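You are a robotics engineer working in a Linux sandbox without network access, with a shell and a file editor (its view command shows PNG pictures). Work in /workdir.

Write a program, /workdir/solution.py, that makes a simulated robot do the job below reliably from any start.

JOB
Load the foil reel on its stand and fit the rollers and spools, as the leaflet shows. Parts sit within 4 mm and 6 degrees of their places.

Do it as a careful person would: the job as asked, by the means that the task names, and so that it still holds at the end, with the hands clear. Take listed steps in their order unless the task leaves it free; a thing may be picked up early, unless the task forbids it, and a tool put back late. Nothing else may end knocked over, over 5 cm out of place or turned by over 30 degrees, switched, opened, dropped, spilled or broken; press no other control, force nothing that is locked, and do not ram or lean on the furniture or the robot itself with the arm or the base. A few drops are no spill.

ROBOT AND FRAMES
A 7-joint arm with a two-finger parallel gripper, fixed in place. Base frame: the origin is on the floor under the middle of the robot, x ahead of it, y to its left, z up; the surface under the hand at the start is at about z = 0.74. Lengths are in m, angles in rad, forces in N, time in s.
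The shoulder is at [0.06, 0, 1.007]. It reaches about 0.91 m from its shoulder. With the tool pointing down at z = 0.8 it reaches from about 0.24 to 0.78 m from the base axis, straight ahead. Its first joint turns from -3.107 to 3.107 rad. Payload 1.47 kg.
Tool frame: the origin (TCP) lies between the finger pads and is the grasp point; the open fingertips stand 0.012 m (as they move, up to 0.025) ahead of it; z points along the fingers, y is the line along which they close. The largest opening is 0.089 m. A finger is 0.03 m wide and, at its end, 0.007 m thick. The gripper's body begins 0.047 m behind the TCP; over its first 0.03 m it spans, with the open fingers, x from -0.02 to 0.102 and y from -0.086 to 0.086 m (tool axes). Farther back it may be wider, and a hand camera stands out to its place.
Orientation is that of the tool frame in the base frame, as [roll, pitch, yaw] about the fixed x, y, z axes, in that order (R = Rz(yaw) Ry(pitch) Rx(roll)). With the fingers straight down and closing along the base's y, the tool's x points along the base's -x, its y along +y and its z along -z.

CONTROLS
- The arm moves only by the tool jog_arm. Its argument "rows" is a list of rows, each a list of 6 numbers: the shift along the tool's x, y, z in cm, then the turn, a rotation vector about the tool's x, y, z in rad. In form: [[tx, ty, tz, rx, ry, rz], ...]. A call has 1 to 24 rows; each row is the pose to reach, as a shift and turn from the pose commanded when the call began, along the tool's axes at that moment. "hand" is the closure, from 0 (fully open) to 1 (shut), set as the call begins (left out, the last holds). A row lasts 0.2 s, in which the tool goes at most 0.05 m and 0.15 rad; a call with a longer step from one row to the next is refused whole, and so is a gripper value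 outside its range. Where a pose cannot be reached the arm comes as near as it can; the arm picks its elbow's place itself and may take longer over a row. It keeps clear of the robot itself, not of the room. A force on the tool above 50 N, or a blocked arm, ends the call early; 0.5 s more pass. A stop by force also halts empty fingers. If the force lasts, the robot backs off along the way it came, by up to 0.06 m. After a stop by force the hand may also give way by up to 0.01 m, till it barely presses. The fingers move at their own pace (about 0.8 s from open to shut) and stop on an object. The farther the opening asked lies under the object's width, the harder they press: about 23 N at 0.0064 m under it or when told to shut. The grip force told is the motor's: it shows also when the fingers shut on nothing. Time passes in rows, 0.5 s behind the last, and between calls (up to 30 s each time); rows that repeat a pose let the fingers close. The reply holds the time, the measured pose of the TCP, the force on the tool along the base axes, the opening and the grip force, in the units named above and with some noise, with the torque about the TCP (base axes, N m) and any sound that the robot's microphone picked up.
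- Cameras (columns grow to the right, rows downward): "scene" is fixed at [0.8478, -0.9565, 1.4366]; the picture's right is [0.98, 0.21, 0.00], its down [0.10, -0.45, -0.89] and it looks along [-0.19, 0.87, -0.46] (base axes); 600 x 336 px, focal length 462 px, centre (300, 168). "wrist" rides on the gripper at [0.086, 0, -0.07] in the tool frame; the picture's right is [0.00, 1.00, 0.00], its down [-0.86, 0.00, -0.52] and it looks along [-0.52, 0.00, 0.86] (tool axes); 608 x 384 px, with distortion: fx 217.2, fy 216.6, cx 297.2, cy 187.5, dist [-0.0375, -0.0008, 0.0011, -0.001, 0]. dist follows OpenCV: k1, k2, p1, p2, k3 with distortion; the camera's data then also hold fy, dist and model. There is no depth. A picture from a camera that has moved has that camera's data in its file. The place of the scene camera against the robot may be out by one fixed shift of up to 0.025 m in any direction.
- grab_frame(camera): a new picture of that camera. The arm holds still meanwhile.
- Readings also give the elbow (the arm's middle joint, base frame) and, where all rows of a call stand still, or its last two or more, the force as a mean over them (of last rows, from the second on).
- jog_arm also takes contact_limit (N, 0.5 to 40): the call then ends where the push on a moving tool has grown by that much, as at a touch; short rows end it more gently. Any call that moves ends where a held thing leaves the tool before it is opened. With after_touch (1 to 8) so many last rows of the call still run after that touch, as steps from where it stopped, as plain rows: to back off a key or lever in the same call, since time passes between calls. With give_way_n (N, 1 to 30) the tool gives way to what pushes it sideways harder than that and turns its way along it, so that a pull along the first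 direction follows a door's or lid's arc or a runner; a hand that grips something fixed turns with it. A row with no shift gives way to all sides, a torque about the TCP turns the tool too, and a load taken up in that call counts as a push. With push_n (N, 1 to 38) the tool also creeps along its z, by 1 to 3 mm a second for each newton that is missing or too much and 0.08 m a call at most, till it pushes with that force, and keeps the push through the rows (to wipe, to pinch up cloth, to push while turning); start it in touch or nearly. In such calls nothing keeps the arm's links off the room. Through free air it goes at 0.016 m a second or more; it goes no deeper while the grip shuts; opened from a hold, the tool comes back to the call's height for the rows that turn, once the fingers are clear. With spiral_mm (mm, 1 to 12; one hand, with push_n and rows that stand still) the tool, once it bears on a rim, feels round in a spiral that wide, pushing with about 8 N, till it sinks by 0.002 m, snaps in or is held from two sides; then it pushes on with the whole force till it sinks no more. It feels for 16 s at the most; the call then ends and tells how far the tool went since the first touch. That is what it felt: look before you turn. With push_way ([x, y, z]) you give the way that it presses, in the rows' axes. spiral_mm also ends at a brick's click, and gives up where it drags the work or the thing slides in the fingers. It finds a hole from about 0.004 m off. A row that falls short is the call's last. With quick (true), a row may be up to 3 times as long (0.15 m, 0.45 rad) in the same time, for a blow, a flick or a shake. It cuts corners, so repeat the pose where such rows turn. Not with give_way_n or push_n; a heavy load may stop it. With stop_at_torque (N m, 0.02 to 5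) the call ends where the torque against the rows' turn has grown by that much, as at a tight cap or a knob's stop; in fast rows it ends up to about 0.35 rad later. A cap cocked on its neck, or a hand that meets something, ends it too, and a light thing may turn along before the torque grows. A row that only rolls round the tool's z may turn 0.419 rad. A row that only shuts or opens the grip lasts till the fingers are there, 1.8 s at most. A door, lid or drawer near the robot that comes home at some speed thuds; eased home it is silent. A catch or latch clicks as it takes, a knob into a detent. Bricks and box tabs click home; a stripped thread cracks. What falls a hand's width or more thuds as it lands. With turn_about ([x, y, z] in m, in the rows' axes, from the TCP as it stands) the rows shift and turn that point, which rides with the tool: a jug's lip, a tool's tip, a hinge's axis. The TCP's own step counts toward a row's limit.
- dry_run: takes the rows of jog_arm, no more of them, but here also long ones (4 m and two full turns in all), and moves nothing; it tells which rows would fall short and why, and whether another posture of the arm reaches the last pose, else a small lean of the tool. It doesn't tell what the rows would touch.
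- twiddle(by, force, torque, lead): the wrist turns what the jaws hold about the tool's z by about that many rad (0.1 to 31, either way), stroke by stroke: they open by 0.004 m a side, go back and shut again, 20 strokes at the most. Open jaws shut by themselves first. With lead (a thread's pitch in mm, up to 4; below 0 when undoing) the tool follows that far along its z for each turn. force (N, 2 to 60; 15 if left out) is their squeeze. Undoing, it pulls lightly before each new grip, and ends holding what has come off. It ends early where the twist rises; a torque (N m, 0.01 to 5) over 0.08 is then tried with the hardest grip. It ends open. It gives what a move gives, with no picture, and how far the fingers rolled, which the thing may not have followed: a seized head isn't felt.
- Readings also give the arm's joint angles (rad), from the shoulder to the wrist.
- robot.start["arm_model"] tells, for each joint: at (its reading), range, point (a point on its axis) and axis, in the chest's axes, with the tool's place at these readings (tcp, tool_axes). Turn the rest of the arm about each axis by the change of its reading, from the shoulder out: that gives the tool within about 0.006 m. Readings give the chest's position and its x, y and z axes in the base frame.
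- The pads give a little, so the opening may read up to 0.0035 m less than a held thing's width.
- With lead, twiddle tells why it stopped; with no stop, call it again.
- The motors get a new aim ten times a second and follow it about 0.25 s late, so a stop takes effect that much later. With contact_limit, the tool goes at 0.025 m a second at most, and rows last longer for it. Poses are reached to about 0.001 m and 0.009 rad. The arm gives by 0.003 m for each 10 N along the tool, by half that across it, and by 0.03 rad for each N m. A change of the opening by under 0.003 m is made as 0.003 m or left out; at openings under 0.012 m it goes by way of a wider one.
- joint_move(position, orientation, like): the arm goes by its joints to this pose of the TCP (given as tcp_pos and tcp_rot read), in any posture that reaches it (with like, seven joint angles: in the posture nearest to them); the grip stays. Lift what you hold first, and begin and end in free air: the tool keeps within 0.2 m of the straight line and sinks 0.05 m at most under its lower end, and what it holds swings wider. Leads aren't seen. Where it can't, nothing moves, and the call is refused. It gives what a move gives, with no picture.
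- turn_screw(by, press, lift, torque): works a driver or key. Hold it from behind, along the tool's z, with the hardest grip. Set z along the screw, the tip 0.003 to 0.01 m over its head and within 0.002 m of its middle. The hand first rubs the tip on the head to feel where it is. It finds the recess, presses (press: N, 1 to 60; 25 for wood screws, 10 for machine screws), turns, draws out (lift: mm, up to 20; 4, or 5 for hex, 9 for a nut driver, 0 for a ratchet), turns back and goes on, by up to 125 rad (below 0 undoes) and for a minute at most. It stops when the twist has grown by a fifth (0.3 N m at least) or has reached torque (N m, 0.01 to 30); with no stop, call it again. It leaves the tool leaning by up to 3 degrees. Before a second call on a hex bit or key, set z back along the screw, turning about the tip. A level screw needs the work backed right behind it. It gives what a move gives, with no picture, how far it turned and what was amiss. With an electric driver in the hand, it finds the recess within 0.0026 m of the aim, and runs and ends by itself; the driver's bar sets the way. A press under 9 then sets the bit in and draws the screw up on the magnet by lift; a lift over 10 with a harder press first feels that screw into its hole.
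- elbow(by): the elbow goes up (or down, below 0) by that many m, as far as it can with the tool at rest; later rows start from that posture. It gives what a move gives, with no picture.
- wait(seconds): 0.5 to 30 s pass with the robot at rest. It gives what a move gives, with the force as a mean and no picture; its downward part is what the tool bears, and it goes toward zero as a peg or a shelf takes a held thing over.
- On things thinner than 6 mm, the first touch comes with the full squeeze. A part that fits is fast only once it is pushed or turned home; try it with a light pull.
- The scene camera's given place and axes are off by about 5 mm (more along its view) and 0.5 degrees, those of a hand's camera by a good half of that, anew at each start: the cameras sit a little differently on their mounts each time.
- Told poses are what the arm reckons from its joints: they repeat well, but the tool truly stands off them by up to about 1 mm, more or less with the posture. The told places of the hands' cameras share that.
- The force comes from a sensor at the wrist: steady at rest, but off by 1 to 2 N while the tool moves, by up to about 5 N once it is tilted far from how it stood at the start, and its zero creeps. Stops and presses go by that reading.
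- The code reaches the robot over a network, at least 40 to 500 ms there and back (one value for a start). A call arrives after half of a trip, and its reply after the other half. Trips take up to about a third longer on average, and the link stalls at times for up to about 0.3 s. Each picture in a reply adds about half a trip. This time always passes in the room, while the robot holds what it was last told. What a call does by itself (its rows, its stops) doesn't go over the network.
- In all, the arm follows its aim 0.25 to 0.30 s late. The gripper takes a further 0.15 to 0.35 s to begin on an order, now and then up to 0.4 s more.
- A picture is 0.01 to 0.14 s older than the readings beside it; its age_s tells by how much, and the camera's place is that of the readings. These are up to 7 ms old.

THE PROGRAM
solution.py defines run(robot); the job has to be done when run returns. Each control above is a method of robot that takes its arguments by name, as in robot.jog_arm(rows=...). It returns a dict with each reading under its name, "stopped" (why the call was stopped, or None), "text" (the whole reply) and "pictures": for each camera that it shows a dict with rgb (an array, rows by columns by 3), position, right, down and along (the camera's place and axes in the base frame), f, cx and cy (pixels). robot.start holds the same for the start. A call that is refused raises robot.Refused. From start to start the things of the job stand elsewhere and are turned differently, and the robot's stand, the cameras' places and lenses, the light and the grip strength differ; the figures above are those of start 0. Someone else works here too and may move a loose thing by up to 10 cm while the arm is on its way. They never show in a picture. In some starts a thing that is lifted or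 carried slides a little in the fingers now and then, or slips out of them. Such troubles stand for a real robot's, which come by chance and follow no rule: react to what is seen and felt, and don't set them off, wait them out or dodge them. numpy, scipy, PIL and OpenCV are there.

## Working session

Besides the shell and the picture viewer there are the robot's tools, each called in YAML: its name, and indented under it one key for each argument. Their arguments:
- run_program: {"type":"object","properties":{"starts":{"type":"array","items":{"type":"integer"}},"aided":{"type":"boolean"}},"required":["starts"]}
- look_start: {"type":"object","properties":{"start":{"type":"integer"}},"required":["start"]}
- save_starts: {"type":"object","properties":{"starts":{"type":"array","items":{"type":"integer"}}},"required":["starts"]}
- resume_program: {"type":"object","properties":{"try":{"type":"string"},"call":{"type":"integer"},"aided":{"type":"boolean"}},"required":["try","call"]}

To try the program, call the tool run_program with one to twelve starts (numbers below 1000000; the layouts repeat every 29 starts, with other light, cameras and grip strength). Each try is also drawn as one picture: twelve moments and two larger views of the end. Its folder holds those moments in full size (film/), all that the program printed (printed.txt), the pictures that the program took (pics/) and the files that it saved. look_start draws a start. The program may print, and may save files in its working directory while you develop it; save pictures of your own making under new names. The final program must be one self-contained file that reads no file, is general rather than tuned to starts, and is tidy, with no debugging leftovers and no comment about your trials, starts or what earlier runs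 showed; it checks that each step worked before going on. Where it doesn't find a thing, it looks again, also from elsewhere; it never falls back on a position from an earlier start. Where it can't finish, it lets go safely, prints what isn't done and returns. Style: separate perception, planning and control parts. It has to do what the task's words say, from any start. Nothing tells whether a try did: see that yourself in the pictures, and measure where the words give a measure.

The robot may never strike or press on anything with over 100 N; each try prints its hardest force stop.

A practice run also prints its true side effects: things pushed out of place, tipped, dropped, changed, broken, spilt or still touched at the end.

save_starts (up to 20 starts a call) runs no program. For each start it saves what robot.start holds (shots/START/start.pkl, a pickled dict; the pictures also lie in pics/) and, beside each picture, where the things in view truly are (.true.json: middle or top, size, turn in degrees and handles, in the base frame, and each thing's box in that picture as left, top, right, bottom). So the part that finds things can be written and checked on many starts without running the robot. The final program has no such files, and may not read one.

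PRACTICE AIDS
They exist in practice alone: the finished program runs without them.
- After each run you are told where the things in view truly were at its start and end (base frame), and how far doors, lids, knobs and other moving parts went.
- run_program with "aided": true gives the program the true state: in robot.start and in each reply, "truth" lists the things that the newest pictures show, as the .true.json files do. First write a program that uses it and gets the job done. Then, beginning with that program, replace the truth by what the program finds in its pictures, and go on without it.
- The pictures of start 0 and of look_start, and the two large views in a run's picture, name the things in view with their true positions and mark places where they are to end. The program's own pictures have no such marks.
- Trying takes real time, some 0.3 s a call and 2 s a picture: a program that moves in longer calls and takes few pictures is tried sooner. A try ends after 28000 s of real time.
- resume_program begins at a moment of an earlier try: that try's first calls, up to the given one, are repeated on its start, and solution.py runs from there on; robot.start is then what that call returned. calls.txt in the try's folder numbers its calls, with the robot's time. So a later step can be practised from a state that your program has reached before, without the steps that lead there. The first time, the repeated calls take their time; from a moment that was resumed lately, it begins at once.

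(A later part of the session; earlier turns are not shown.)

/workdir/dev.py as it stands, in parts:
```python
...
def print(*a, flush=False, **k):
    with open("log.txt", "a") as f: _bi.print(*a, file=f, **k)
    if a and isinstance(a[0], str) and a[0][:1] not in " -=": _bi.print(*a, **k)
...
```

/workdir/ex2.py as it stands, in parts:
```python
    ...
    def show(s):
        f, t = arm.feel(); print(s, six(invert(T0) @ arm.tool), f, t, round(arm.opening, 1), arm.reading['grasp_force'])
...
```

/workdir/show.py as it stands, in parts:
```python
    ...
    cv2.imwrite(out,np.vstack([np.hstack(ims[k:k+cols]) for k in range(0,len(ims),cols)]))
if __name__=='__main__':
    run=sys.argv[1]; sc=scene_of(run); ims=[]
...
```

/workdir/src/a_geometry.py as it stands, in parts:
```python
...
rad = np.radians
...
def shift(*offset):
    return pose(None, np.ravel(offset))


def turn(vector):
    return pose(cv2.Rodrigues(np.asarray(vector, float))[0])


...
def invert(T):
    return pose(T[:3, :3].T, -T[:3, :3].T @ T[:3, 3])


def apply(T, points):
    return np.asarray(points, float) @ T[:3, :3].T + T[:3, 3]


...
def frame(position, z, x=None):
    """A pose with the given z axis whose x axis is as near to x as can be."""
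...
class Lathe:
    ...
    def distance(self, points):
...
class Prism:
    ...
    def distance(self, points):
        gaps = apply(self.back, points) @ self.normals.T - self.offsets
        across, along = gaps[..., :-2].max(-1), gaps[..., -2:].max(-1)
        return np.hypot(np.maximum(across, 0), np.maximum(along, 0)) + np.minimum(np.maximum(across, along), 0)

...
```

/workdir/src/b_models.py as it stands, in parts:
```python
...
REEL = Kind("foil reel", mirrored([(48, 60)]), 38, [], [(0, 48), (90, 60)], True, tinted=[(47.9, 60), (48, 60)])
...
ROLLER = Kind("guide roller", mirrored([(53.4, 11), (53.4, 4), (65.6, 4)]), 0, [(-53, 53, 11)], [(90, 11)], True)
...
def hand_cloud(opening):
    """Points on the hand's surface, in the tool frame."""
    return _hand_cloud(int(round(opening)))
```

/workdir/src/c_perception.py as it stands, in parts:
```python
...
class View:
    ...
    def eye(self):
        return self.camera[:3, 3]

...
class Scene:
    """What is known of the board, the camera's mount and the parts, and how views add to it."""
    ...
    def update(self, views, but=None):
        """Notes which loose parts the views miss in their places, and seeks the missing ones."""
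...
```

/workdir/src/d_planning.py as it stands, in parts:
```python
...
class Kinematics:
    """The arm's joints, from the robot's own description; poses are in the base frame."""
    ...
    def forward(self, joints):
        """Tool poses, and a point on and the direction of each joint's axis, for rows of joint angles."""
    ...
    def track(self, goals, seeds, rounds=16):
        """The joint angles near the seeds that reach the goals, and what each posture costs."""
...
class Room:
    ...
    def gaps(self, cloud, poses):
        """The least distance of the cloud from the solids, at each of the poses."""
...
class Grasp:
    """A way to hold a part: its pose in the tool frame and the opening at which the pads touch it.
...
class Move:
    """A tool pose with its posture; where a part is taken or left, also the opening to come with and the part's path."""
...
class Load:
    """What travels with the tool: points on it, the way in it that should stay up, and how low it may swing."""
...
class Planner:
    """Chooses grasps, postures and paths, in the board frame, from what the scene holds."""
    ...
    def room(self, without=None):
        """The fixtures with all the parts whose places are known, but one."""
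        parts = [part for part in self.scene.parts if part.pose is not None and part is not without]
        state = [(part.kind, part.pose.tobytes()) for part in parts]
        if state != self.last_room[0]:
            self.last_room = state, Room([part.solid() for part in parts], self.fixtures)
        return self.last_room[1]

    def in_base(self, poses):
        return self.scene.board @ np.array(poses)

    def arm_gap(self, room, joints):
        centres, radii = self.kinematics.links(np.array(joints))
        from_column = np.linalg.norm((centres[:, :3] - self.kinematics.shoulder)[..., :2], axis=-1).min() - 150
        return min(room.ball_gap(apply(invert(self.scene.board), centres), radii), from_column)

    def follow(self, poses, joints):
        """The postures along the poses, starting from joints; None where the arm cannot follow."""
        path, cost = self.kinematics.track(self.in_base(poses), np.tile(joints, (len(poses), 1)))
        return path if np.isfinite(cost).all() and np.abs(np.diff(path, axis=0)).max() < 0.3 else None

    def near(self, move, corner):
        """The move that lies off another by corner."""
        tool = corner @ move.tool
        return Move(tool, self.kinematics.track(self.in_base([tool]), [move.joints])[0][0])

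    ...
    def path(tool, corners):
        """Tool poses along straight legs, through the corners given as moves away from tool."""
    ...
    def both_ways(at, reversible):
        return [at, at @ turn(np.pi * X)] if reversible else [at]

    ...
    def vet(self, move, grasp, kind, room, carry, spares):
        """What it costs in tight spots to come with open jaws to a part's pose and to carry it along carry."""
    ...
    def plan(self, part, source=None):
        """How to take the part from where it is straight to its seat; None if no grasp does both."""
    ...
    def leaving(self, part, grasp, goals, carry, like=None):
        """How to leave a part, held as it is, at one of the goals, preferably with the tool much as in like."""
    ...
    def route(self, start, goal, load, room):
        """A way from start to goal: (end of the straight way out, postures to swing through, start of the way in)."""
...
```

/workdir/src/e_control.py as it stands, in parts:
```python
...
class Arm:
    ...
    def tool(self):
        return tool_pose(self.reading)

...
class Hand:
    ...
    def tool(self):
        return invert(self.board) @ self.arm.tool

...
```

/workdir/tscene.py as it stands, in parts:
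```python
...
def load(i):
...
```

```bash
cd /workdir; grep -v "register\|^  view" runs/017_start60/log.txt | sed -n '/slipped/,$p' | cut -c1-190 | head -24; echo; grep -v "register" runs/017_start62/log.txt | sed -n '/gripped/,$p' | cut -c1-190 | head -50; sed -n 325,340p runs/017_start58/calls.txt; ls runs/017_start58 | grep state | tr '\n' ' '
```

```text
core cone: it slipped out of the fingers.
-- call 75 t=193: core cone
    check core cone at=[349.96 -84.97  54.5   -1.     0.    -0.01] d=[-0.69  0.04  0.49] agree=0.73
    search core cone at=[243.6   59.6   36.35  -0.     0.    -1.  ] t=0.96
    check lock pin at=[212.36 -46.65   8.25   0.31  -0.95   0.01] d=[ 0.03  0.22 -0.82] agree=0.61
    check core cone at=[243.81  59.65  36.25  -0.    -0.    -1.  ] d=[ 0.22  0.05 -0.1 ] agree=0.72
== core cone 0.5s NONE
== core cone 5.6s NONE
core cone: no grasp reaches it.
-- call 81 t=206: core cone
    check lock pin at=[212.22 -46.46   9.     0.31  -0.95   0.01] d=[-0.11  0.42 -0.07] agree=0.53
    search core cone at=[243.67  59.57  36.43  -0.     0.    -1.  ] t=1.17
    check lock pin at=[212.56 -46.79  10.31   0.3   -0.95   0.04] d=[0.23 0.08 1.24] agree=0.48
    check core cone at=[243.81  59.71  36.3   -0.     0.    -1.  ] d=[ 0.15  0.14 -0.13] agree=0.73
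== core cone 0.6s NONE
== core cone 5.7s NONE
core cone: no grasp reaches it.
-- call 89 t=230: core cone
    check core cone at=[350.58 -85.04  54.17  -1.     0.    -0.01] d=[-0.07 -0.03  0.16] agree=0.7
    check lock pin at=[212.32 -46.57   8.52   0.31  -0.95   0.01] d=[-0.01  0.3  -0.54] agree=0.52
    check edge spool at=[368.51  16.78  13.45   0.     0.02   1.  ] d=[ 0.07 -0.02 -1.47] agree=0.8
    search core cone at=[243.6   59.46  36.57  -0.    -0.    -1.  ] t=1.01
    check brass collar at=[ 255.84 -100.35   17.5     1.     -0.     -0.  ] d=[ 0.89 -0.51 -1.03] agree=0.66
    check lock pin at=[212.25 -46.66   8.85   0.31  -0.95   0.02] d=[-0.07  0.22 -0.22] agree=0.57

    gripped opening=59.6 force=[0.2 0.1 0.2] q=[ 0.81 -0.03  0.03  2.66  0.    0.5  -1.52]
    STOP the held thing left the tool; the commanded pose is now the measured o [0.8, -2.6, 0.4]
    swing [ 0.34  0.21  0.    1.84 -0.09  0.87  0.1 ] [ 0.59  0.05 -0.07  2.17  0.07  0.81 -0.71] [-111.53 -105.36   21.64    9.92   -3.26  -50.47]
    opening 64.0 -> 64.0 F=0.0
cork brake disc: it slipped out of the fingers.
-- call 38 t=94: cork brake disc
  view 9 t=96
  view 10 t=101
    search cork brake disc at=[-52.02 -31.13  15.63   0.01  -0.     1.  ] t=0.39
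  view 11 t=112
    check core cone at=[-215.02   69.66   54.48    1.      0.     -0.  ] d=[ 0.58 -0.43  0.27] agree=0.75
    check guide roller at=[-330.53  -54.29   11.42    1.     -0.      0.01] d=[-0.39 -0.21  0.57] agree=0.77
    check guide roller at=[-330.79 -119.33   11.      1.      0.      0.01] d=[-0.28  0.06  0.37] agree=0.79
    check cork brake disc at=[-52.42 -30.83  15.56   0.    -0.     1.  ] d=[-0.4   0.31 -0.08] agree=0.72
== cork brake disc 1.0s NONE
== cork brake disc 15.8s G1.8 [ 0.    0.   18.33 -0.    0.   -1.  ] take z[-0.  0. -1.] x[-0.94  0.34  0.  ] c1.3 leave z[-0.  0. -1.] x[ 0.98 -0.17 -0.  ] c1.0
    opening 76.0 -> 75.9 F=0.2
  view 12 t=144
    check cork brake disc at=[-52.19 -31.    15.63  -0.    -0.     1.  ] d=[ 0.23 -0.17  0.07] agree=0.73
    check cork brake disc at=[-52.31 -30.95  15.82  -0.     0.     1.  ] d=[-0.12  0.05  0.19] agree=0.72
    opening 0.0 -> 59.2 F=27.4
    gripped opening=59.2 force=[ 0.2 -0.1  0.2] q=[ 0.5   0.23  0.    2.34 -0.01  0.57 -1.5 ]
  view 13 t=168
    fit_held firm=0.62 loose=0.62 slide=[ 0.04 -0.8   0.21]
    held d=[-0.   -0.81  0.02  0.31 -0.2  -0.  ] agree=0.62 t=0.07
    STOP stopped in row 10: the force on the tool changed by as much as was ask [-0.2, -0.2, 0.7]
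    opening 69.0 -> 69.3 F=0.0
-- call 70 t=182: cork brake disc
  view 14 t=195
    check lock pin at=[314.99  52.09   7.26   0.34   0.94  -0.  ] d=[ 1.02  0.78 -1.51] agree=0.7
    check cork brake disc at=[180.4   19.09   3.94  -0.01   0.     1.  ] d=[ 0.03 -1.04 -0.07] agree=0.69
== cork brake disc 1.0s NONE
== cork brake disc 11.6s G1.8 [ 0.    0.   18.33 -0.    0.   -1.  ] take z[ 0.01 -0.   -1.  ] x[ 0.98 -0.18  0.01] c1.1 leave z[-0.  0. -1.] x[ 0.98 -0.17 -0.  ] c1.0
    opening 76.0 -> 75.9 F=0.1
  view 15 t=222
    check cork brake disc at=[180.47  20.     3.95   0.     0.     1.  ] d=[0.07 0.9  0.01] agree=0.72
    check cork brake disc at=[180.17  19.9    3.4    0.01   0.01   1.  ] d=[-0.3  -0.09 -0.55] agree=0.7
    opening 0.0 -> 59.2 F=27.6
    gripped opening=59.2 force=[ 0.6  0.  -0.2] q=[0.14 0.68 0.   1.66 0.   0.83 1.1 ]
  view 16 t=238
    fit_held firm=0.63 loose=0.63 slide=[-0.59 -0.46  0.13]
    held d=[-0.42 -0.52 -0.42  0.78  0.33 -0.  ] agree=0.63 t=0.08
    STOP stopped in row 10: the force on the tool changed by as much as was ask [0.7, 0.2, 0.4]
    opening 69.0 -> 69.3 F=0.0
-- call 94 t=252: cork brake disc
  view 17 t=265
    check lock pin at=[314.37  51.8    7.95   0.35   0.94  -0.  ] d=[ 0.4   0.5  -0.82] agree=0.71
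    check cork brake disc at=[180.35  19.45   3.55   0.01  -0.     1.  ] d=[0.31 0.02 0.08] agree=0.65
== cork brake disc 0.6s NONE
== cork brake disc 10.9s G1.8 [-7.    0.   18.33 -0.    0.   -1.  ] take z[-0.01  0.   -1.  ] x[-0.94  0.34  0.01] c1.3 leave z[-0.  0. -1.] x[ 0.98 -0.17 -0.  ] c1.0
325 755.2 s joint_move
326 757.7 s joint_move
327 758.8 s jog_arm
328 759.1 s grab_frame
329 760.4 s jog_arm
330 763.4 s jog_arm
331 766.4 s jog_arm
332 767.6 s wait
333 768.9 s jog_arm
334 772.0 s jog_arm
335 774.8 s jog_arm
336 777.7 s joint_move
337 780.7 s joint_move
338 781.0 s grab_frame
339 783.6 s jog_arm
340 787.1 s joint_move
state019.pkl state053.pkl state085.pkl state117.pkl state148.pkl state183.pkl state213.pkl state250.pkl state282.pkl state308.pkl state335.pkl state361.pkl state384.pkl state408.pkl state432.pkl state454.pkl state478.pkl state500.pkl state524.pkl 
```

```bash
cd /workdir; export OMP_NUM_THREADS=1 OPENBLAS_NUM_THREADS=1; cat >> show.py <<'E'
def state(path):
    d=pickle.load(open(path,'rb')); sc=Scene(); sc.board,sc.mount,sc.white=d['board'],d['mount'],d['white']
    for p,q in zip(sc.parts,d['parts']): p.pose,p.lost_at=q['pose'],q['lost_at']
    K=Kinematics.__new__(Kinematics); K.__dict__.update(d['kin']); return sc,Planner(K,sc)
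def note(*a,**k): pass
def _p(T): return None if T is None else np.r_[T[:3, 3], T[:3, 2]]
np.set_printoptions(precision=2,suppress=True,linewidth=200)
E
python - <<'E'
s=open('/workdir/show.py').read()
a=s.index("if __name__"); b=s.index("def state(")
open('/workdir/show.py','w').write(s[:a]+s[b:]+s[a:b])
E
cat > t3.py <<'E'
from show import *
sc,P=state('runs/017_start58/state308.pkl'); part=sc.parts[6]
g,a,b=P.plan(part); print(a.joints,b.joints,b.tool[:3,3],'shoulder',apply(invert(sc.board),P.kinematics.shoulder))
part.pose=None
s=P.near(a,a.carry[-1]); e=P.near(b,b.carry[-1]); cloud=np.vstack([hand_cloud(22),apply(g.hold,ROLLER.cloud)])
out,qs,entry=P.route(s,e,Load(cloud),P.room()); print(out.joints,qs,out.tool[:3,3],entry.tool[:3,3])
print(P.kinematics.forward(np.array(qs))[0][:,:3,3])
E
python t3.py; python - <<'E'
import pickle
st=pickle.load(open('/workdir/shots/0/start.pkl','rb')); print(st['arm_model'])
E
```

```text
[ 1.01  0.29  0.    2.26 -0.    0.59  1.8 ] [ 0.09  0.43  0.    2.37 -1.1  -0.48 -1.09] [-31.5  -24.24  56.81] shoulder [-226.48 -507.85  255.75]
[ 1.01  0.23  0.    2.25 -0.    0.66  1.8 ] [array([ 0.66, -0.24,  0.  ,  2.5 , -0.68,  0.4 ,  0.96]), array([ 0.37,  0.  ,  0.  ,  2.3 , -1.36, -0.04,  0.46]), array([ 0.09,  0.24,  0.  ,  2.1 , -2.04, -0.48, -0.05])] [-330.77  -54.41   58.27] [-31.5  -24.24 159.81]
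[[451.02 282.07 969.11]
 [545.71 280.35 982.6 ]
 [540.03 204.1  910.82]]
{'at': [0.895, -0.09215, 0.02025, 1.96891, 0.00175, 1.26484, -2.22652], 'range': [[-3.05433, 3.05433], [-2.02458, 2.05949], [-3.05433, 3.05433], [-0.05236, 3.15905], [-3.05433, 3.05433], [-1.65806, 3.10669], [-3.05433, 3.05433]], 'point': [[0.06, 0.0, 0.0], [0.06, 0.0, 0.0], [0.0431, -0.021, 0.2918], [0.075, 0.0204, 0.2966], [0.2884, 0.2978, 0.2673], [0.2884, 0.2978, 0.2673], [0.3348, 0.358, 0.1703]], 'axis': [[0.0, 0.0, 1.0], [-0.7803, 0.6255, 0.0], [-0.0575, -0.0717, 0.9958], [-0.7927, 0.6096, -0.0019], [0.5818, 0.7555, -0.3012], [-0.7924, 0.61, -0.0003], [0.0002, -0.0001, -1.0]], 'slides': [False, False, False, False, False, False, False], 'tcp': [0.3348, 0.358, 0.0205], 'tool_axes': [[-1.0, 0.0004, -0.0002], [0.0004, 1.0, -0.0001], [0.0002, -0.0001, -1.0]]}
```

```bash
cd /workdir; export OMP_NUM_THREADS=1 OPENBLAS_NUM_THREADS=1; cat > t3.py <<'E'
from show import *
def why(P,part,g,move,carry):
    room=P.room(part); back,carried=P.path(move.tool,[shift(-P.STAND_OFF*move.tool[:3,2])]),P.path(move.tool,carry)
    cl=hand_cloud(g.width); gp=room.gaps(cl,carried); k=gp.argmin()
    pts=apply(carried[k],cl); d=np.array([room.gaps(p[None],[np.eye(4)])[0] for p in pts[::2]]); j=d.argmin()*2
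    solid=part.kind.solid(g.hold)
    print('  carried',gp.round(1)[:10],'at tool pt',cl[j],'world',pts[j])
    for sp in P.LEAVING:
        ga=g.width+sp; print('  spare',sp,'own',[round(solid.distance(hand_cloud(ga)-w*Z).min(),1) for w in (0,8,16,28)],'back',room.gaps(hand_cloud(ga),back).round(1))
    paths=[P.follow(p,move.joints) for p in (back,carried)]; print('  follow',[p is not None for p in paths], None if any(p is None for p in paths) else P.arm_gap(room,np.vstack(paths)), move.joints)
for st,k,d in (('state085',2,[0.72,-0.76,0.14,-0.56,0.17,0.63]),('state213',4,[-0.24,-0.68,-0.22,0,0,-0.14])):
    sc,P=state(f'runs/017_start58/{st}.pkl'); part=sc.parts[k]
    g,a,b=P.plan(part); why(P,part,g,b,b.carry)
    h=g.hold.copy(); h[:3,:3]=turn(rad(d[3:]))[:3,:3]@h[:3,:3]; h[:3,3]+=d[:3]; g2=Grasp(h,g.width,top=g.top)
    at=b.tool@h; goal=max(P.both_ways(part.goal,True),key=lambda G:G[:3,2]@at[:3,2]); tool=frame(goal[:3,3],goal[:3,2],at[:3,0])@invert(h)
    m=Move(tool,P.kinematics.track(P.in_base([tool]),[b.joints])[0][0]); print(' perturbed'); why(P,part,g2,m,b.carry)
E
python t3.py
```

```text
  carried [2.3 2.3 2.3 3.2 2.3 3.7 4.5 5.8 7.7 8.9] at tool pt [-13.   -35.2  -20.95] world [ 43.93  69.39 101.82]
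  spare 9 own [np.float64(3.0), np.float64(3.1), np.float64(3.0), np.float64(3.2)] back [0.4 0.4 0.4 0.4 1.8 5.  6. ]
  spare 6 own [np.float64(2.1), np.float64(2.2), np.float64(2.1), np.float64(2.1)] back [1.2 1.8 1.8 1.8 2.8 5.6 7.1]
  spare 4 own [np.float64(1.6), np.float64(1.4), np.float64(1.5), np.float64(1.4)] back [1.4 2.7 2.7 2.7 3.5 6.1 7.9]
  follow [True, True] 22.059971340435652 [-0.    0.85  0.    1.55  1.55  1.5   2.75]
 perturbed
  carried [ 3.1  3.1  3.2  3.8  3.1  4.7  5.9  7.3  9.  10.2] at tool pt [-13.   -35.2  -20.95] world [ 44.63  70.13 103.33]
  spare 9 own [np.float64(2.3), np.float64(2.5), np.float64(2.3), np.float64(2.3)] back [1.2 1.8 1.8 1.8 2.8 5.7 7.3]
  spare 6 own [np.float64(1.4), np.float64(1.3), np.float64(1.5), np.float64(1.3)] back [1.6 3.1 3.1 3.1 3.9 6.4 8.5]
  spare 4 own [np.float64(0.5), np.float64(0.6), np.float64(0.8), np.float64(0.7)] back [2.  4.  4.  4.  4.7 7.  9.4]
  follow [True, True] 24.162809538582067 [0.   0.85 0.   1.55 1.55 1.49 2.75]
  carried [ 1.1  1.6  8.   9.   9.   9.  10.2] at tool pt [ -8.33 -19.    17.58] world [42.37 99.01 91.7 ]
  spare 9 own [np.float64(4.5), np.float64(4.6), np.float64(6.8), np.float64(13.6)] back [ 5.4  5.5  6.9 10.1 13.6 13.6 13.6]
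  spare 6 own [np.float64(3.0), np.float64(3.1), np.float64(5.2), np.float64(12.2)] back [ 4.   4.   5.4  8.7 12.4 13.6 13.6]
  spare 4 own [np.float64(2.0), np.float64(2.1), np.float64(4.2), np.float64(11.3)] back [ 3.   3.   4.4  7.7 12.4 13.6 13.6]
  follow [True, True] 88.80159024613693 [ 0.37  0.93  0.    0.92 -0.07  1.45  1.17]
 perturbed
  carried [ 0.4  1.3  7.9  8.4  8.4  8.4 10. ] at tool pt [-11.67 -19.    17.58] world [39.32 98.33 91.6 ]
  spare 9 own [np.float64(3.8), np.float64(3.9), np.float64(6.0), np.float64(12.9)] back [ 4.8  4.8  6.3  9.4 13.6 13.6 13.6]
  spare 6 own [np.float64(2.3), np.float64(2.4), np.float64(4.5), np.float64(11.6)] back [ 3.3  3.4  4.8  8.  12.4 13.6 13.6]
  spare 4 own [np.float64(1.3), np.float64(1.4), np.float64(3.5), np.float64(10.7)] back [ 2.4  2.4  3.7  7.  12.4 13.6 13.6]
  follow [True, True] 88.64264732657693 [ 0.37  0.93  0.    0.93 -0.07  1.45  1.18]
```

```bash
cd /workdir; export OMP_NUM_THREADS=1 OPENBLAS_NUM_THREADS=1; cat > t3.py <<'E'
from show import *
run='runs/017_start58'
sc,P=state(f'{run}/state085.pkl'); part=sc.parts[2]
g,a,b=P.plan(part)
q=P.follow(P.path(b.tool,b.carry),b.joints); print(q[::4],q[-1])
rng=np.random.default_rng(0); part.pose=None
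for k in range(12):
    d=rng.normal(size=6)*0.7
    h=g.hold.copy(); h[:3,:3]=turn(rad(d[3:]))[:3,:3]@h[:3,:3]; h[:3,3]+=d[:3]; g2=Grasp(h,g.width,top=g.top)
    at=b.tool@h; goal=max(P.both_ways(part.goal,True),key=lambda G:G[:3,2]@at[:3,2]); tool=frame(goal[:3,3],goal[:3,2],at[:3,0])@invert(h)
    m=Move(tool,P.kinematics.track(P.in_base([tool]),[b.joints])[0][0]); room=P.room(part)
    car=P.path(m.tool,b.carry)
    print(d.round(1),round(room.gaps(hand_cloud(g.width),car).min(),1),P.follow(car,m.joints) is not None,P.vet(m,g2,REEL,room,b.carry,P.LEAVING),P.leaving(part,g2,P.both_ways(part.goal,True),b.carry,b) is not None)
# reach against the elbow angle
K=P.kinematics
for q4 in (0,.1,.2,.3,.45,.6):
    J=np.array([[0,1,0,q4,0,q6,0] for q6 in (0,.3,.6,1.)]); print(q4,np.linalg.norm(K.forward(J)[0][:,:3,3]-K.shoulder,axis=1))
E
python t3.py
```

```text
[[-0.    0.85  0.    1.55  1.55  1.5   2.75]
 [-0.04  0.92  0.    1.44  1.52  1.53  2.8 ]
 [-0.07  0.99  0.    1.31  1.5   1.56  2.85]
 [-0.11  0.98  0.    1.32  1.52  1.53  2.85]
 [-0.15  0.98  0.    1.32  1.55  1.5   2.85]
 [-0.18  0.98  0.    1.32  1.57  1.47  2.85]
 [-0.21  0.99  0.    1.31  1.6   1.44  2.85]] [-0.22  0.99  0.    1.31  1.61  1.43  2.85]
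[ 0.1 -0.1  0.4  0.1 -0.4  0.3] 2.2 True 1.4897809628567698 True
[ 0.9  0.7 -0.5 -0.9 -0.4  0. ] 1.0 True inf False
[-1.6 -0.2 -0.9 -0.5 -0.4 -0.2] 2.7 True 1.631161205705279 True
[ 0.3  0.7 -0.1  1.  -0.5  0.2] 1.1 True inf False
[ 0.6  0.1 -0.5 -0.6 -0.3  0.2] 1.6 True inf False
[-0.7 -0.1 -0.1  0.4  0.2  0.2] 2.9 True 1.3466454389687308 True
[-0.5 -0.1  0.5  1.  -0.9  1.1] 2.4 True 1.435785006306883 True
[ 0.9  0.5  0.2 -0.2  1.   1.4] 3.4 True 1.1525346857387169 True
[ 1.3  0.9  0.3 -0.8 -0.   0.5] 1.6 True inf False
[-0.9  0.3  0.3  0.5 -0.8 -0.5] 1.6 True 1.7548617530126411 True
[-0.3 -0.8  1.2 -0.3  0.2 -0.2] 3.7 True 1.1675888129611267 True
[ 1.1  0.9  0.4 -1.5  0.   0.5] 2.1 True 1.6541650916949524 True
0 [887.95 894.06 883.69 844.94]
0.1 [895.54 899.15 886.25 844.25]
0.2 [901.17 902.25 886.83 841.64]
0.3 [904.82 903.36 885.44 837.11]
0.45 [906.56 901.29 879.65 826.75]
0.6 [903.8  894.75 869.47 812.19]
```

```bash
cd /workdir; ls; wc -l src/*.py; cat build.sh; cat src/a_geometry.py
```

```text
__pycache__
build.sh
cal.pkl
crop.py
dev.py
dims.pkl
ex1.py
ex2.py
ex3.py
ex4.py
ex_lib.py
lp.py
meas.py
meas2.py
meas3.py
mkstate.py
mont.py
pics
resume.txt
runs
shots
show.py
solution.py
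src
src_v1
start0
t1.py
t2.py
t3.py
t4.py
tab.py
tboard.py
tcal.py
tcol.py
tdbg.py
tik.py
tplan.py
tre.py
treel.py
tscene.py
v
   240 src/a_geometry.py
   230 src/b_models.py
   494 src/c_perception.py
   557 src/d_planning.py
   328 src/e_control.py
   158 src/f_job.py
  2007 total
#!/bin/bash
cd /workdir; cat src/[a-f]_*.py > solution.py; for f in "$@"; do cat $f >> solution.py; done; python -m py_compile solution.py && wc -l solution.py
"""Loads the foil reel on its stand and fits the rollers and spools.

Lengths are in mm and poses are 4 x 4 matrices, except where the robot is called.
The board frame has x along the shaft (towards its free end), y from the spool
posts towards the shaft and z up; its origin lies under the middle of the board.
"""
import contextlib
import functools
import itertools

import cv2
import numpy as np
from scipy import ndimage
from scipy.spatial.transform import Rotation

# =============================================================================
# Geometry
# =============================================================================

X, Y, Z = np.eye(3)
rad = np.radians


def unit(v):
    v = np.asarray(v, float)
    return v / np.maximum(np.linalg.norm(v, axis=-1, keepdims=True), 1e-12)


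def pose(rotation=None, position=(0, 0, 0)):
    T = np.eye(4)
    if rotation is not None:
        T[:3, :3] = rotation
    T[:3, 3] = position
    return T


def shift(*offset):
    return pose(None, np.ravel(offset))


def turn(vector):
    return pose(cv2.Rodrigues(np.asarray(vector, float))[0])


def turn_vector(T):
    return Rotation.from_matrix(T[:3, :3]).as_rotvec()


def invert(T):
    return pose(T[:3, :3].T, -T[:3, :3].T @ T[:3, 3])


def apply(T, points):
    return np.asarray(points, float) @ T[:3, :3].T + T[:3, 3]


def nudge(six):
    """The pose made of a shift (first three) and a rotation vector (last three)."""
    return shift(six[:3]) @ turn(six[3:])


def frame(position, z, x=None):
    """A pose with the given z axis whose x axis is as near to x as can be."""
    z = unit(z)
    if x is None or abs(unit(x) @ z) > 0.999:
        x = np.eye(3)[np.argmin(np.abs(z))]
    y = unit(np.cross(z, x))
    return pose(np.column_stack([np.cross(y, z), y, z]), position)


def angle_between(a, b):
    return float(np.arccos(np.clip(unit(a) @ unit(b), -1, 1)))


def angle_of(A, B):
    """The angle by which one pose is turned against the other."""
    return float(np.linalg.norm(turn_vector(invert(A) @ B)))


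def heading(azimuth, dip):
    return np.array([np.cos(rad(dip)) * np.cos(rad(azimuth)), np.cos(rad(dip)) * np.sin(rad(azimuth)), -np.sin(rad(dip))])


def between(A, B, share):
    T = A @ turn(share * turn_vector(invert(A) @ B))
    T[:3, 3] = A[:3, 3] + share * (B[:3, 3] - A[:3, 3])
    return T


def tool_pose(reading):
    return pose(Rotation.from_euler("xyz", reading["tcp_rot"]).as_matrix(), 1000 * np.array(reading["tcp_pos"]))


def segment_samples(a, b, spacing):
    count = max(1, int(round(np.linalg.norm(b - a) / spacing)))
    share = (np.arange(count)[:, None] + 0.5) / count
    return a + share * (b - a), np.tile(unit(b - a), (count, 1))


class Lathe:
    """A solid of revolution about its z axis, from a list of (z, radius)."""

    def __init__(self, profile, bore=0.0, at=None):
        self.profile = np.array(profile, float)
        self.bore = bore
        self.at = np.eye(4) if at is None else at
        self.back = invert(self.at)
        self.bands = [(z0, r0, z1, r1) for (z0, r0), (z1, r1)
                      in zip(self.profile, self.profile[1:]) if z1 > z0]
        low, high = self.profile[[0, -1], 0]
        self.middle = apply(self.at, [0, 0, (low + high) / 2])
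        radius = self.profile[:, 1].max()
        self.reach = np.hypot((high - low) / 2, radius)
        self.corners = apply(self.at, list(itertools.product((-radius, radius), (-radius, radius), (low, high))))

    def edges(self, eye, spacing):
        """Points and tangents along the rims and along the outline seen from eye."""
        eye = apply(self.back, eye)
        rims = list(self.profile)
        if self.bore:
            rims += [(self.profile[0, 0], self.bore), (self.profile[-1, 0], self.bore)]
        pieces = []
        for z, r in rims:
            a = np.linspace(0, 2 * np.pi, max(12, int(2 * np.pi * r / spacing)), endpoint=False)
            ring = np.column_stack([np.cos(a), np.sin(a), 0 * a])
            pieces.append((r * ring + z * Z, np.cross(Z, ring)))
        for z0, r0, z1, r1 in self.bands:
            cosine = (r0 + (r1 - r0) * (eye[2] - z0) / (z1 - z0)) / max(np.hypot(*eye[:2]), 1e-6)
            if abs(cosine) < 1 and z1 - z0 > 2:
                for a in np.arctan2(eye[1], eye[0]) + np.arccos(cosine) * np.array([-1, 1]):
                    out = np.array([np.cos(a), np.sin(a), 0])
                    pieces.append(segment_samples(r0 * out + z0 * Z, r1 * out + z1 * Z, spacing))
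        points, tangents = (np.vstack(part) for part in zip(*pieces))
        return apply(self.at, points), tangents @ self.at[:3, :3].T

    def hides(self, eye, points, skin=0.2):
        start = apply(self.back, points)
        way = apply(self.back, eye) - start
        rise = np.where(np.abs(way[:, 2]) < 1e-9, 1e-9, way[:, 2])
        hidden = np.zeros(len(start), bool)
        for z0, r0, z1, r1 in self.bands:
            slope = (r1 - r0) / (z1 - z0)
            t0, t1 = (z0 + skin / 4 - start[:, 2]) / rise, (z1 - skin / 4 - start[:, 2]) / rise
            enter, leave = np.maximum(np.minimum(t0, t1), 0), np.minimum(np.maximum(t0, t1), 1)
            r, dr = r0 - skin + slope * (start[:, 2] - z0), slope * rise
            a = way[:, 0] ** 2 + way[:, 1] ** 2 - dr ** 2
            b = start[:, 0] * way[:, 0] + start[:, 1] * way[:, 1] - r * dr
            c = start[:, 0] ** 2 + start[:, 1] ** 2 - r ** 2
            for t in (enter, leave, np.clip(-b / np.maximum(a, 1e-9), enter, leave)):
                hidden |= (enter < leave) & (a * t * t + 2 * b * t + c < 0)
        return hidden

    def distance(self, points):
        local = apply(self.back, points)
        z, rho = local[..., 2], np.hypot(local[..., 0], local[..., 1])
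        nearest = np.inf
        for z0, r0, z1, r1 in self.bands:
            across = rho - np.interp(z, [z0, z1], [r0, r1])
            if self.bore:
                across = np.maximum(across, self.bore - rho)
            along = np.maximum(z0 - z, z - z1)
            outside = np.hypot(np.maximum(across, 0), np.maximum(along, 0))
            nearest = np.minimum(nearest, outside + np.minimum(np.maximum(across, along), 0))
        return nearest

    def hulls(self):
        """Sets of points whose convex hulls make up the solid."""
        ring = np.array([(np.cos(a), np.sin(a), 0) for a in np.arange(16) * np.pi / 8])
        return [apply(self.at, np.vstack([r0 * ring + z0 * Z, r1 * ring + z1 * Z])) for z0, r0, z1, r1 in self.bands]

    def surface(self, spacing):
        outline = np.vstack([[self.profile[0, 0], self.bore], self.profile, [self.profile[-1, 0], self.bore]])
        points = []
        for a, b in zip(outline, outline[1:]):
            for z, r in np.linspace(a, b, int(np.linalg.norm(b - a) / spacing) + 1, endpoint=False):
                angles = np.linspace(0, 2 * np.pi, max(6, int(2 * np.pi * r / spacing)), endpoint=False)
                points.append(np.column_stack([r * np.cos(angles), r * np.sin(angles), z + 0 * angles]))
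        return apply(self.at, np.vstack(points))


class Prism:
    """A convex polygon in its xy plane, drawn out from z = low to z = high."""

    def __init__(self, polygon, low, high, at=None):
        self.polygon = np.array(polygon, float)
        self.low, self.high = low, high
        self.at = np.eye(4) if at is None else at
        self.back = invert(self.at)
        sides = np.roll(self.polygon, -1, 0) - self.polygon
        normals = unit(sides[:, ::-1] * [1, -1])
        normals *= np.sign(np.sum(normals * (self.polygon - self.polygon.mean(0)), 1))[:, None]
        self.normals = np.vstack([np.column_stack([normals, np.zeros(len(normals))]), -Z, Z])
        self.offsets = np.r_[np.sum(normals * self.polygon, 1), -low, high]
        self.floor, self.roof = (np.column_stack([self.polygon, np.full(len(normals), z)]) for z in (low, high))
        self.corners = apply(self.at, np.vstack([self.floor, self.roof]))
        self.middle = self.corners.mean(0)
        self.reach = np.linalg.norm(self.corners - self.middle, axis=1).max()

    def edges(self, eye, spacing):
        ends = list(zip(self.roof, np.roll(self.roof, -1, 0)))
        if self.high > self.low:
            ends += list(zip(self.floor, np.roll(self.floor, -1, 0))) + list(zip(self.floor, self.roof))
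        points, tangents = (np.vstack(part) for part in zip(*(segment_samples(a, b, spacing) for a, b in ends)))
        return apply(self.at, points), tangents @ self.at[:3, :3].T

    def hides(self, eye, points, skin=0.2):
        start = apply(self.back, points)
        gap = self.offsets - skin - start @ self.normals.T
        rate = (apply(self.back, eye) - start) @ self.normals.T
        t = gap / np.where(np.abs(rate) < 1e-9, 1e-9, rate)
        enter = np.where(rate < -1e-9, t, 0).max(1)
        leave = np.where(rate < -1e-9, 1, t).min(1)
        return np.maximum(enter, 0) < np.minimum(leave, 1)

    def distance(self, points):
        gaps = apply(self.back, points) @ self.normals.T - self.offsets
        across, along = gaps[..., :-2].max(-1), gaps[..., -2:].max(-1)
        return np.hypot(np.maximum(across, 0), np.maximum(along, 0)) + np.minimum(np.maximum(across, along), 0)

    @property
    def hulls(self):
        return [self.corners]

    def surface(self, spacing):
        def steps(a, b):
            return np.linspace(a, b, int(np.ceil(np.linalg.norm(np.subtract(b, a)) / spacing)) + 1)
        rim = np.vstack([steps(a, b)[:-1] for a, b in zip(self.polygon, np.roll(self.polygon, -1, 0))])
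        low, high = self.polygon.min(0), self.polygon.max(0)
        grid = np.array(list(itertools.product(steps(low[0], high[0]), steps(low[1], high[1]))))
        grid = grid[(grid @ self.normals[:-2, :2].T - self.offsets[:-2]).max(1) < -spacing / 3]
        layers = [(rim, z) for z in steps(self.low, self.high)] + [(grid, self.low), (grid, self.high)]
        return apply(self.at, np.vstack([np.column_stack([flat, np.full(len(flat), z)]) for flat, z in layers]))


def box(x0, x1, y0, y1, z0, z1):
    return Prism([(x0, y0), (x1, y0), (x1, y1), (x0, y1)], z0, z1)


ALONG_X = frame([0, 0, 0], X, Y)  # turns a solid's z into x, and its xy plane into the yz plane
```

```bash
cd /workdir; cat src/b_models.py
```

```text
# =============================================================================
# Models of the stand, the parts and the hand
# =============================================================================

TABLE_Z, PLATE_Z = -12.0, 12.0
BOARD_LEVEL = 740 - TABLE_Z  # the board's rough height over the floor
SEARCH_MIDDLE, SEARCH_HALF = np.array([20.0, 10.0]), np.array([580.0, 240.0])
BOARD_HALF = np.array([440.0, 175.0])
SHAFT_Y, SHAFT_Z, SHAFT_ROOT, SHAFT_TIP = 80.3, 95.0, -115.3, 80.4
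PIN_HOLE = np.array([64.5, SHAFT_Y, SHAFT_Z + 6.8])
FEED_X, FEED_HALF = -31.5, 58.6
FORK_Y, FORK_Z = (-9.8, -54.9), 35.6
POST_Y, POST_TOP = -95.0, 46.0


def on_shaft(x, facing=1):
    return frame([x, SHAFT_Y, SHAFT_Z], facing * X, Z)


def stand_solids():
    plate = Prism([(-123, -111.7), (83, -111.7), (94.6, -100.2), (94.6, 120.6), (83, 132.1),
                   (-123, 132.1), (-134.6, 120.6), (-134.6, -100.2)], 0, PLATE_Z)
    flank = [(47.6, PLATE_Z), (31.9, 114.4), (15.1, 128.7)]
    upright = Prism([(SHAFT_Y + y, z) for y, z in flank] + [(SHAFT_Y - y, z) for y, z in flank[::-1]],
                    -128.6, -115.8, ALONG_X)
    solids = [plate, upright, box(FEED_X - 35.1, FEED_X + 35.1, -105, -87, PLATE_Z, PLATE_Z),
              Lathe([(SHAFT_ROOT, 10), (58.7, 10)], at=on_shaft(0)),
              box(58.7, 70.3, SHAFT_Y - 6.8, SHAFT_Y + 6.8, SHAFT_Z - 6.8, SHAFT_Z + 6.8),
              Lathe([(0, 2.9)], at=shift(PIN_HOLE)),
              Lathe([(70.3, 10), (76.2, 10), (SHAFT_TIP, 5.8)], at=on_shaft(0))]
    tooth = [(4.4, FORK_Z), (11.9, FORK_Z), (11.9, 51.7), (7, 51.7), (4.4, 47.8)]
    for x in (FEED_X - FEED_HALF, FEED_X + FEED_HALF):
        solids.append(box(x - 2.8, x + 2.8, -71.8, 7, PLATE_Z, FORK_Z))
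        solids.append(Lathe([(PLATE_Z, 3.9), (POST_TOP - 1.1, 3.9), (POST_TOP, 2.8)], at=shift(x, POST_Y, 0)))
        for fork, side in itertools.product(FORK_Y, (-1, 1)):
            solids.append(Prism([(fork + side * y, z) for y, z in tooth], x - 2.8, x + 2.8, ALONG_X))
    return solids


def holder_solids():
    """The pin's block and the spools' pegs on the board."""
    return [box(160.2, 180, -109.8, -90, 0, 25.8), Lathe([(0, 3)], at=shift(170.1, -99.9, 25.8)),
            Lathe([(0, 3.5), (12.8, 3.5)], at=shift(330.3, 60.3, 0)),
            Lathe([(0, 3.5), (12.8, 3.5)], at=shift(390.3, 60.3, 0))]


def cradle_solids():
    """Rough outlines of the wooden chocks that the larger parts wait in."""
    return [box(-198, -174, -116, -88, 0, 14), box(-190, -182, -127, -77, 0, 8),
            box(-345, -315, -70, -39, 0, 4), box(-345, -315, -135, -104, 0, 4), box(246, 264, -120, -80, 0, 6),
            box(-241, -187, 48, 92, 0, 18), box(-232, -222, 30, 110, 0, 12),
            box(322, 376, -107, -63, 0, 18), box(357, 367, -125, -45, 0, 12), box(-393, -297, 22, 113, 0, 12)]


STAND, HOLDERS, CRADLES = stand_solids(), holder_solids(), cradle_solids()
BOARD = box(-BOARD_HALF[0], BOARD_HALF[0], -BOARD_HALF[1], BOARD_HALF[1], TABLE_Z, 0)
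BOARD_RIM = box(-BOARD_HALF[0], BOARD_HALF[0], -BOARD_HALF[1], BOARD_HALF[1], -1.2, -1.2)
TABLE = box(-1500, 1500, -1200, 900, -200, TABLE_Z)
KEEP_OUT = [Prism([(180, TABLE_Z), (365, 265), (700, 265), (700, TABLE_Z)], -800, 700, ALONG_X),
            box(-1000, -470, -60, 700, TABLE_Z, 45)]  # the leaflet behind the board, the tray beside it


class Kind:
    """A sort of part: its shape, where it may be gripped, and how it comes to rest.

    sections are (from z, to z, radius) of the stretches that the pads may hold;
    rests are (tilt of the part's z from upright, height of its middle), those to set it down in first;
    balance is the z of its centre of mass; tinted is the profile of its coloured portion, if that is not all of it.
    """

    def __init__(self, name, profile, bore, sections, rests, reversible, balance=0.0, tinted=None):
        self.name, self.profile, self.bore = name, profile, bore
        self.sections, self.rests, self.reversible, self.balance = sections, rests, reversible, balance
        self.body, self.tinted = Lathe(profile, bore), Lathe(tinted or profile, bore)
        self.radius = self.body.profile[:, 1].max()
        self.half_length = self.body.profile[-1, 0]
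        self.cloud = self.body.surface(max(3.0, self.radius / 6))
        self.skin = self.tinted.surface(max(2.0, self.radius / 12))
        if reversible and tinted:
            self.skin = np.vstack([self.skin, self.skin * [1, 1, -1]])

    def solid(self, at):
        return Lathe(self.profile, self.bore, at)

    def attitudes(self):
        """Poses that point its axis every way, each with whether it rests like that on a flat top."""
        resting = [tilt for tilt, _ in self.rests]
        most = 90 if self.reversible and self is not REEL else 180
        tilts = resting + [tilt for tilt in range(0, most + 1, 15) if min(abs(tilt - rest) for rest in resting) > 7]
        counts = [max(1, round((36 if tilt in resting else 24) * np.sin(rad(tilt)))) for tilt in tilts]
        return [(turn(2 * np.pi * k / count * Z) @ turn(rad(tilt) * Y), tilt in resting)
                for tilt, count in zip(tilts, counts) for k in range(count // 2 if tilt == most == 90 else count)]


def mirrored(half):
    return [(-z, r) for z, r in half[::-1]] + half


CORK = Kind("cork brake disc", mirrored([(3.1, 30), (4, 29.2)]), 10.3, [(-3.2, 3.2, 30)],
            [(90, 30), (0, 4)], True)
CONE = Kind("core cone", [(-36.5, 18), (-14.5, 18), (-14.5, 54), (-9.5, 54), (-9.5, 37.3), (25.6, 37.3), (36.5, 30.9)],
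            11.4, [(-9.5, 25.6, 37.3), (-36.5, -14.5, 18)], [(180, 36.5), (0, 36.5), (116, 44.4), (31, 40.5), (90, 54)],
            False, 5.0)
REEL = Kind("foil reel", mirrored([(48, 60)]), 38, [], [(0, 48), (90, 60)], True, tinted=[(47.9, 60), (48, 60)])
COLLAR = Kind("brass collar", mirrored([(7.1, 19), (8, 18.2)]), 10.2, [(-7.2, 7.2, 19)], [(90, 19), (0, 8)], True)
PIN_HEAD = [(-27, 7), (-24.6, 9), (-12.1, 9)]
PIN = Kind("lock pin", PIN_HEAD + [(-12.1, 3.9), (3.2, 3.9), (3.2, 2.2), (26.9, 2.2)], 0,
           [(-25, -12.5, 9)], [(90, 9), (99, 7), (0, 27)], False, -12.0, PIN_HEAD)
ROLLER = Kind("guide roller", mirrored([(53.4, 11), (53.4, 4), (65.6, 4)]), 0, [(-53, 53, 11)], [(90, 11)], True)
SPOOL = Kind("edge spool", mirrored([(12.8, 9.7), (12.8, 12.9), (15, 12.9)]), 4.5, [(-15, 15, 12.9)],
             [(0, 15), (90, 12.9)], True)


class Part:
    """One part of the job: its seat, the straight run that leads there, and what is known of it.

    A part whose seat leaves the fingers little room is let go short of it, for the next one to press home.
    """

    def __init__(self, kind, seat, way, run, cradle=None, short=0.0):
        self.kind, self.seat, self.way, self.run, self.short = kind, seat, way, run, short
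        self.goal = shift(-short * way) @ seat
        self.lead_in = [shift(-run * way)]  # the corners of the path to the goal, as moves away from it
        self.threaded = abs(way @ X) > 0.5
        self.cradle = cradle  # where the board has a cradle for it: the first place to look
        self.pose = None      # as last seen; None while it is in the hand or not yet found
        self.lost_at = None   # where it went missing

    def solid(self):
        return self.kind.solid(self.pose)

    def lose(self, at):
        self.pose, self.lost_at = None, at[:3, 3] * [1, 1, 0]

    def errors(self, at):
        """How far a pose lies before the seat and beside the way to it, and by how many degrees it leans."""
        offset = self.seat[:3, 3] - at[:3, 3]
        lean = np.degrees(angle_between(at[:3, 2], self.seat[:3, 2]))
        return (offset @ self.way, np.linalg.norm(np.cross(offset, self.way)),
                min(lean, 180 - lean) if self.kind.reversible else lean)

    def home_from(self, at):
        """The move along the way that takes it from a pose on its run to its goal."""
        return shift((self.errors(at)[0] - self.short) * self.way)

    @property
    def seated(self):
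        if self.pose is None:
            return False
        before, beside, lean = self.errors(self.pose)
        return np.hypot(before, beside) < 3.2 + self.short and lean < 5.5 and (self.kind is not COLLAR or before < 1.4)

    @property
    def engaged(self):
        """Whether it sits somewhere on its way to the seat."""
        before, beside, lean = self.errors(self.pose)
        return -5 < before < self.run - 10 and beside < 5 and lean < 10 and self.kind is not ROLLER


def job_parts():
    """The parts in the leaflet's order."""
    def threaded(kind, x, cradle, facing=1, short=0.0):
        run = SHAFT_TIP + 10 + kind.half_length - x - short
        return Part(kind, on_shaft(x, facing), -X, run, frame(cradle, facing * X, Z), short)

    parts = [threaded(CORK, -111.3, (-186.2, -101.8, 30), short=1.8), threaded(CONE, -70.8, (-215.5, 70.2, 54)),
             threaded(REEL, -32.3, (-344.6, 66.8, 60), short=2.2), threaded(CONE, 6.2, (350.6, -85, 54), -1),
             threaded(COLLAR, 50.7, (255.1, -99.7, 19)), Part(PIN, frame(PIN_HOLE + 3.2 * Z, -Z, X), -Z, 33)]
    reel, mouth = parts[2], shift(parts[2].goal[:3, 3] - REEL.half_length * X)
    reel.run = 58  # its wide core takes the shaft at a slant, which spares the arm's reach
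    reel.lead_in = [shift(reel.run * X), shift(186, -8, 0) @ mouth @ turn(-rad(18) * Z) @ invert(mouth)]
    for fork, cradle in zip(FORK_Y, (-54.2, -119.3)):
        parts.append(Part(ROLLER, frame([FEED_X, fork, FORK_Z + 4], X, Z), -Z, 26, frame([-330.3, cradle, 11], X, Z)))
    for side in (-1, 1):
        parts.append(Part(SPOOL, shift(FEED_X + side * FEED_HALF, POST_Y, PLATE_Z + 15), -Z, 41))
    return parts


MAX_OPENING, PAD_HALF, PAD_LENGTH, LINK = 89.0, 15.0, 37.0, 55.0


def link_angle(opening):
    return np.arcsin((opening / 2 - 9) / LINK)


def tip_ahead(opening):
    """How far the fingertips stand ahead of the TCP."""
    return LINK * np.cos(link_angle(opening)) - 30


def hull_of_discs(centres, radius):
    angles = np.arange(8) * np.pi / 4
    ring = radius * np.column_stack([np.cos(angles), np.sin(angles)])
    return cv2.convexHull((np.array(centres)[:, None] + ring).reshape(-1, 2).astype(np.float32))[:, 0]


def finger_solids(opening):
    """The pad, its backing and the links of both fingers, in the tool frame."""
    tip = np.array([opening / 2, tip_ahead(opening)])
    swing = link_angle(opening) + rad(22)

    def finger(*corners):
        return tip + np.array(corners) * [1, -1]

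    knuckle = [(35, -91), np.array([35, -91]) + 49.6 * np.array([np.sin(swing), np.cos(swing)]), finger((26, 61))[0]]
    pieces = [(finger((0, 0), (7, 0), (7, 39), (0, 39)), PAD_HALF),
              (finger((7, 7), (14.5, 7), (14.5, 42), (7, 42)), 9),
              (finger((4, 40), (15, 39), (33, 56), (33, 66), (22, 69), (4, 52)), 13),
              (hull_of_discs([(20, -76), finger((11, 46))[0]], 6.5), 14), (hull_of_discs(knuckle, 7.5), 7)]
    return [Prism(polygon * [side, 1], -half, half, ALONG_X) for polygon, half in pieces for side in (-1, 1)]


ACROSS_Y = frame([0, 0, 0], -Y, X)  # turns a solid's xy plane into the xz plane
HOUSING = Prism([(-20, -47), (22, -47), (25, -77), (38, -150), (-38, -150), (-23, -77)], -52, 52, ACROSS_Y)
FITTINGS = [box(-57, -25, -22, 22, -122, -78),
            Prism([(30, -126), (30, -112), (74, -75), (97, -61), (112, -85), (89, -100)], -15, 15, ACROSS_Y)]


@functools.lru_cache(maxsize=None)
def _hand_cloud(opening):
    fingers = [solid.surface(3.5 if k < 4 else 6) for k, solid in enumerate(finger_solids(opening))]
    return np.vstack(fingers + [solid.surface(11) for solid in [HOUSING] + FITTINGS])


def hand_cloud(opening):
    """Points on the hand's surface, in the tool frame."""
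    return _hand_cloud(int(round(opening)))
```

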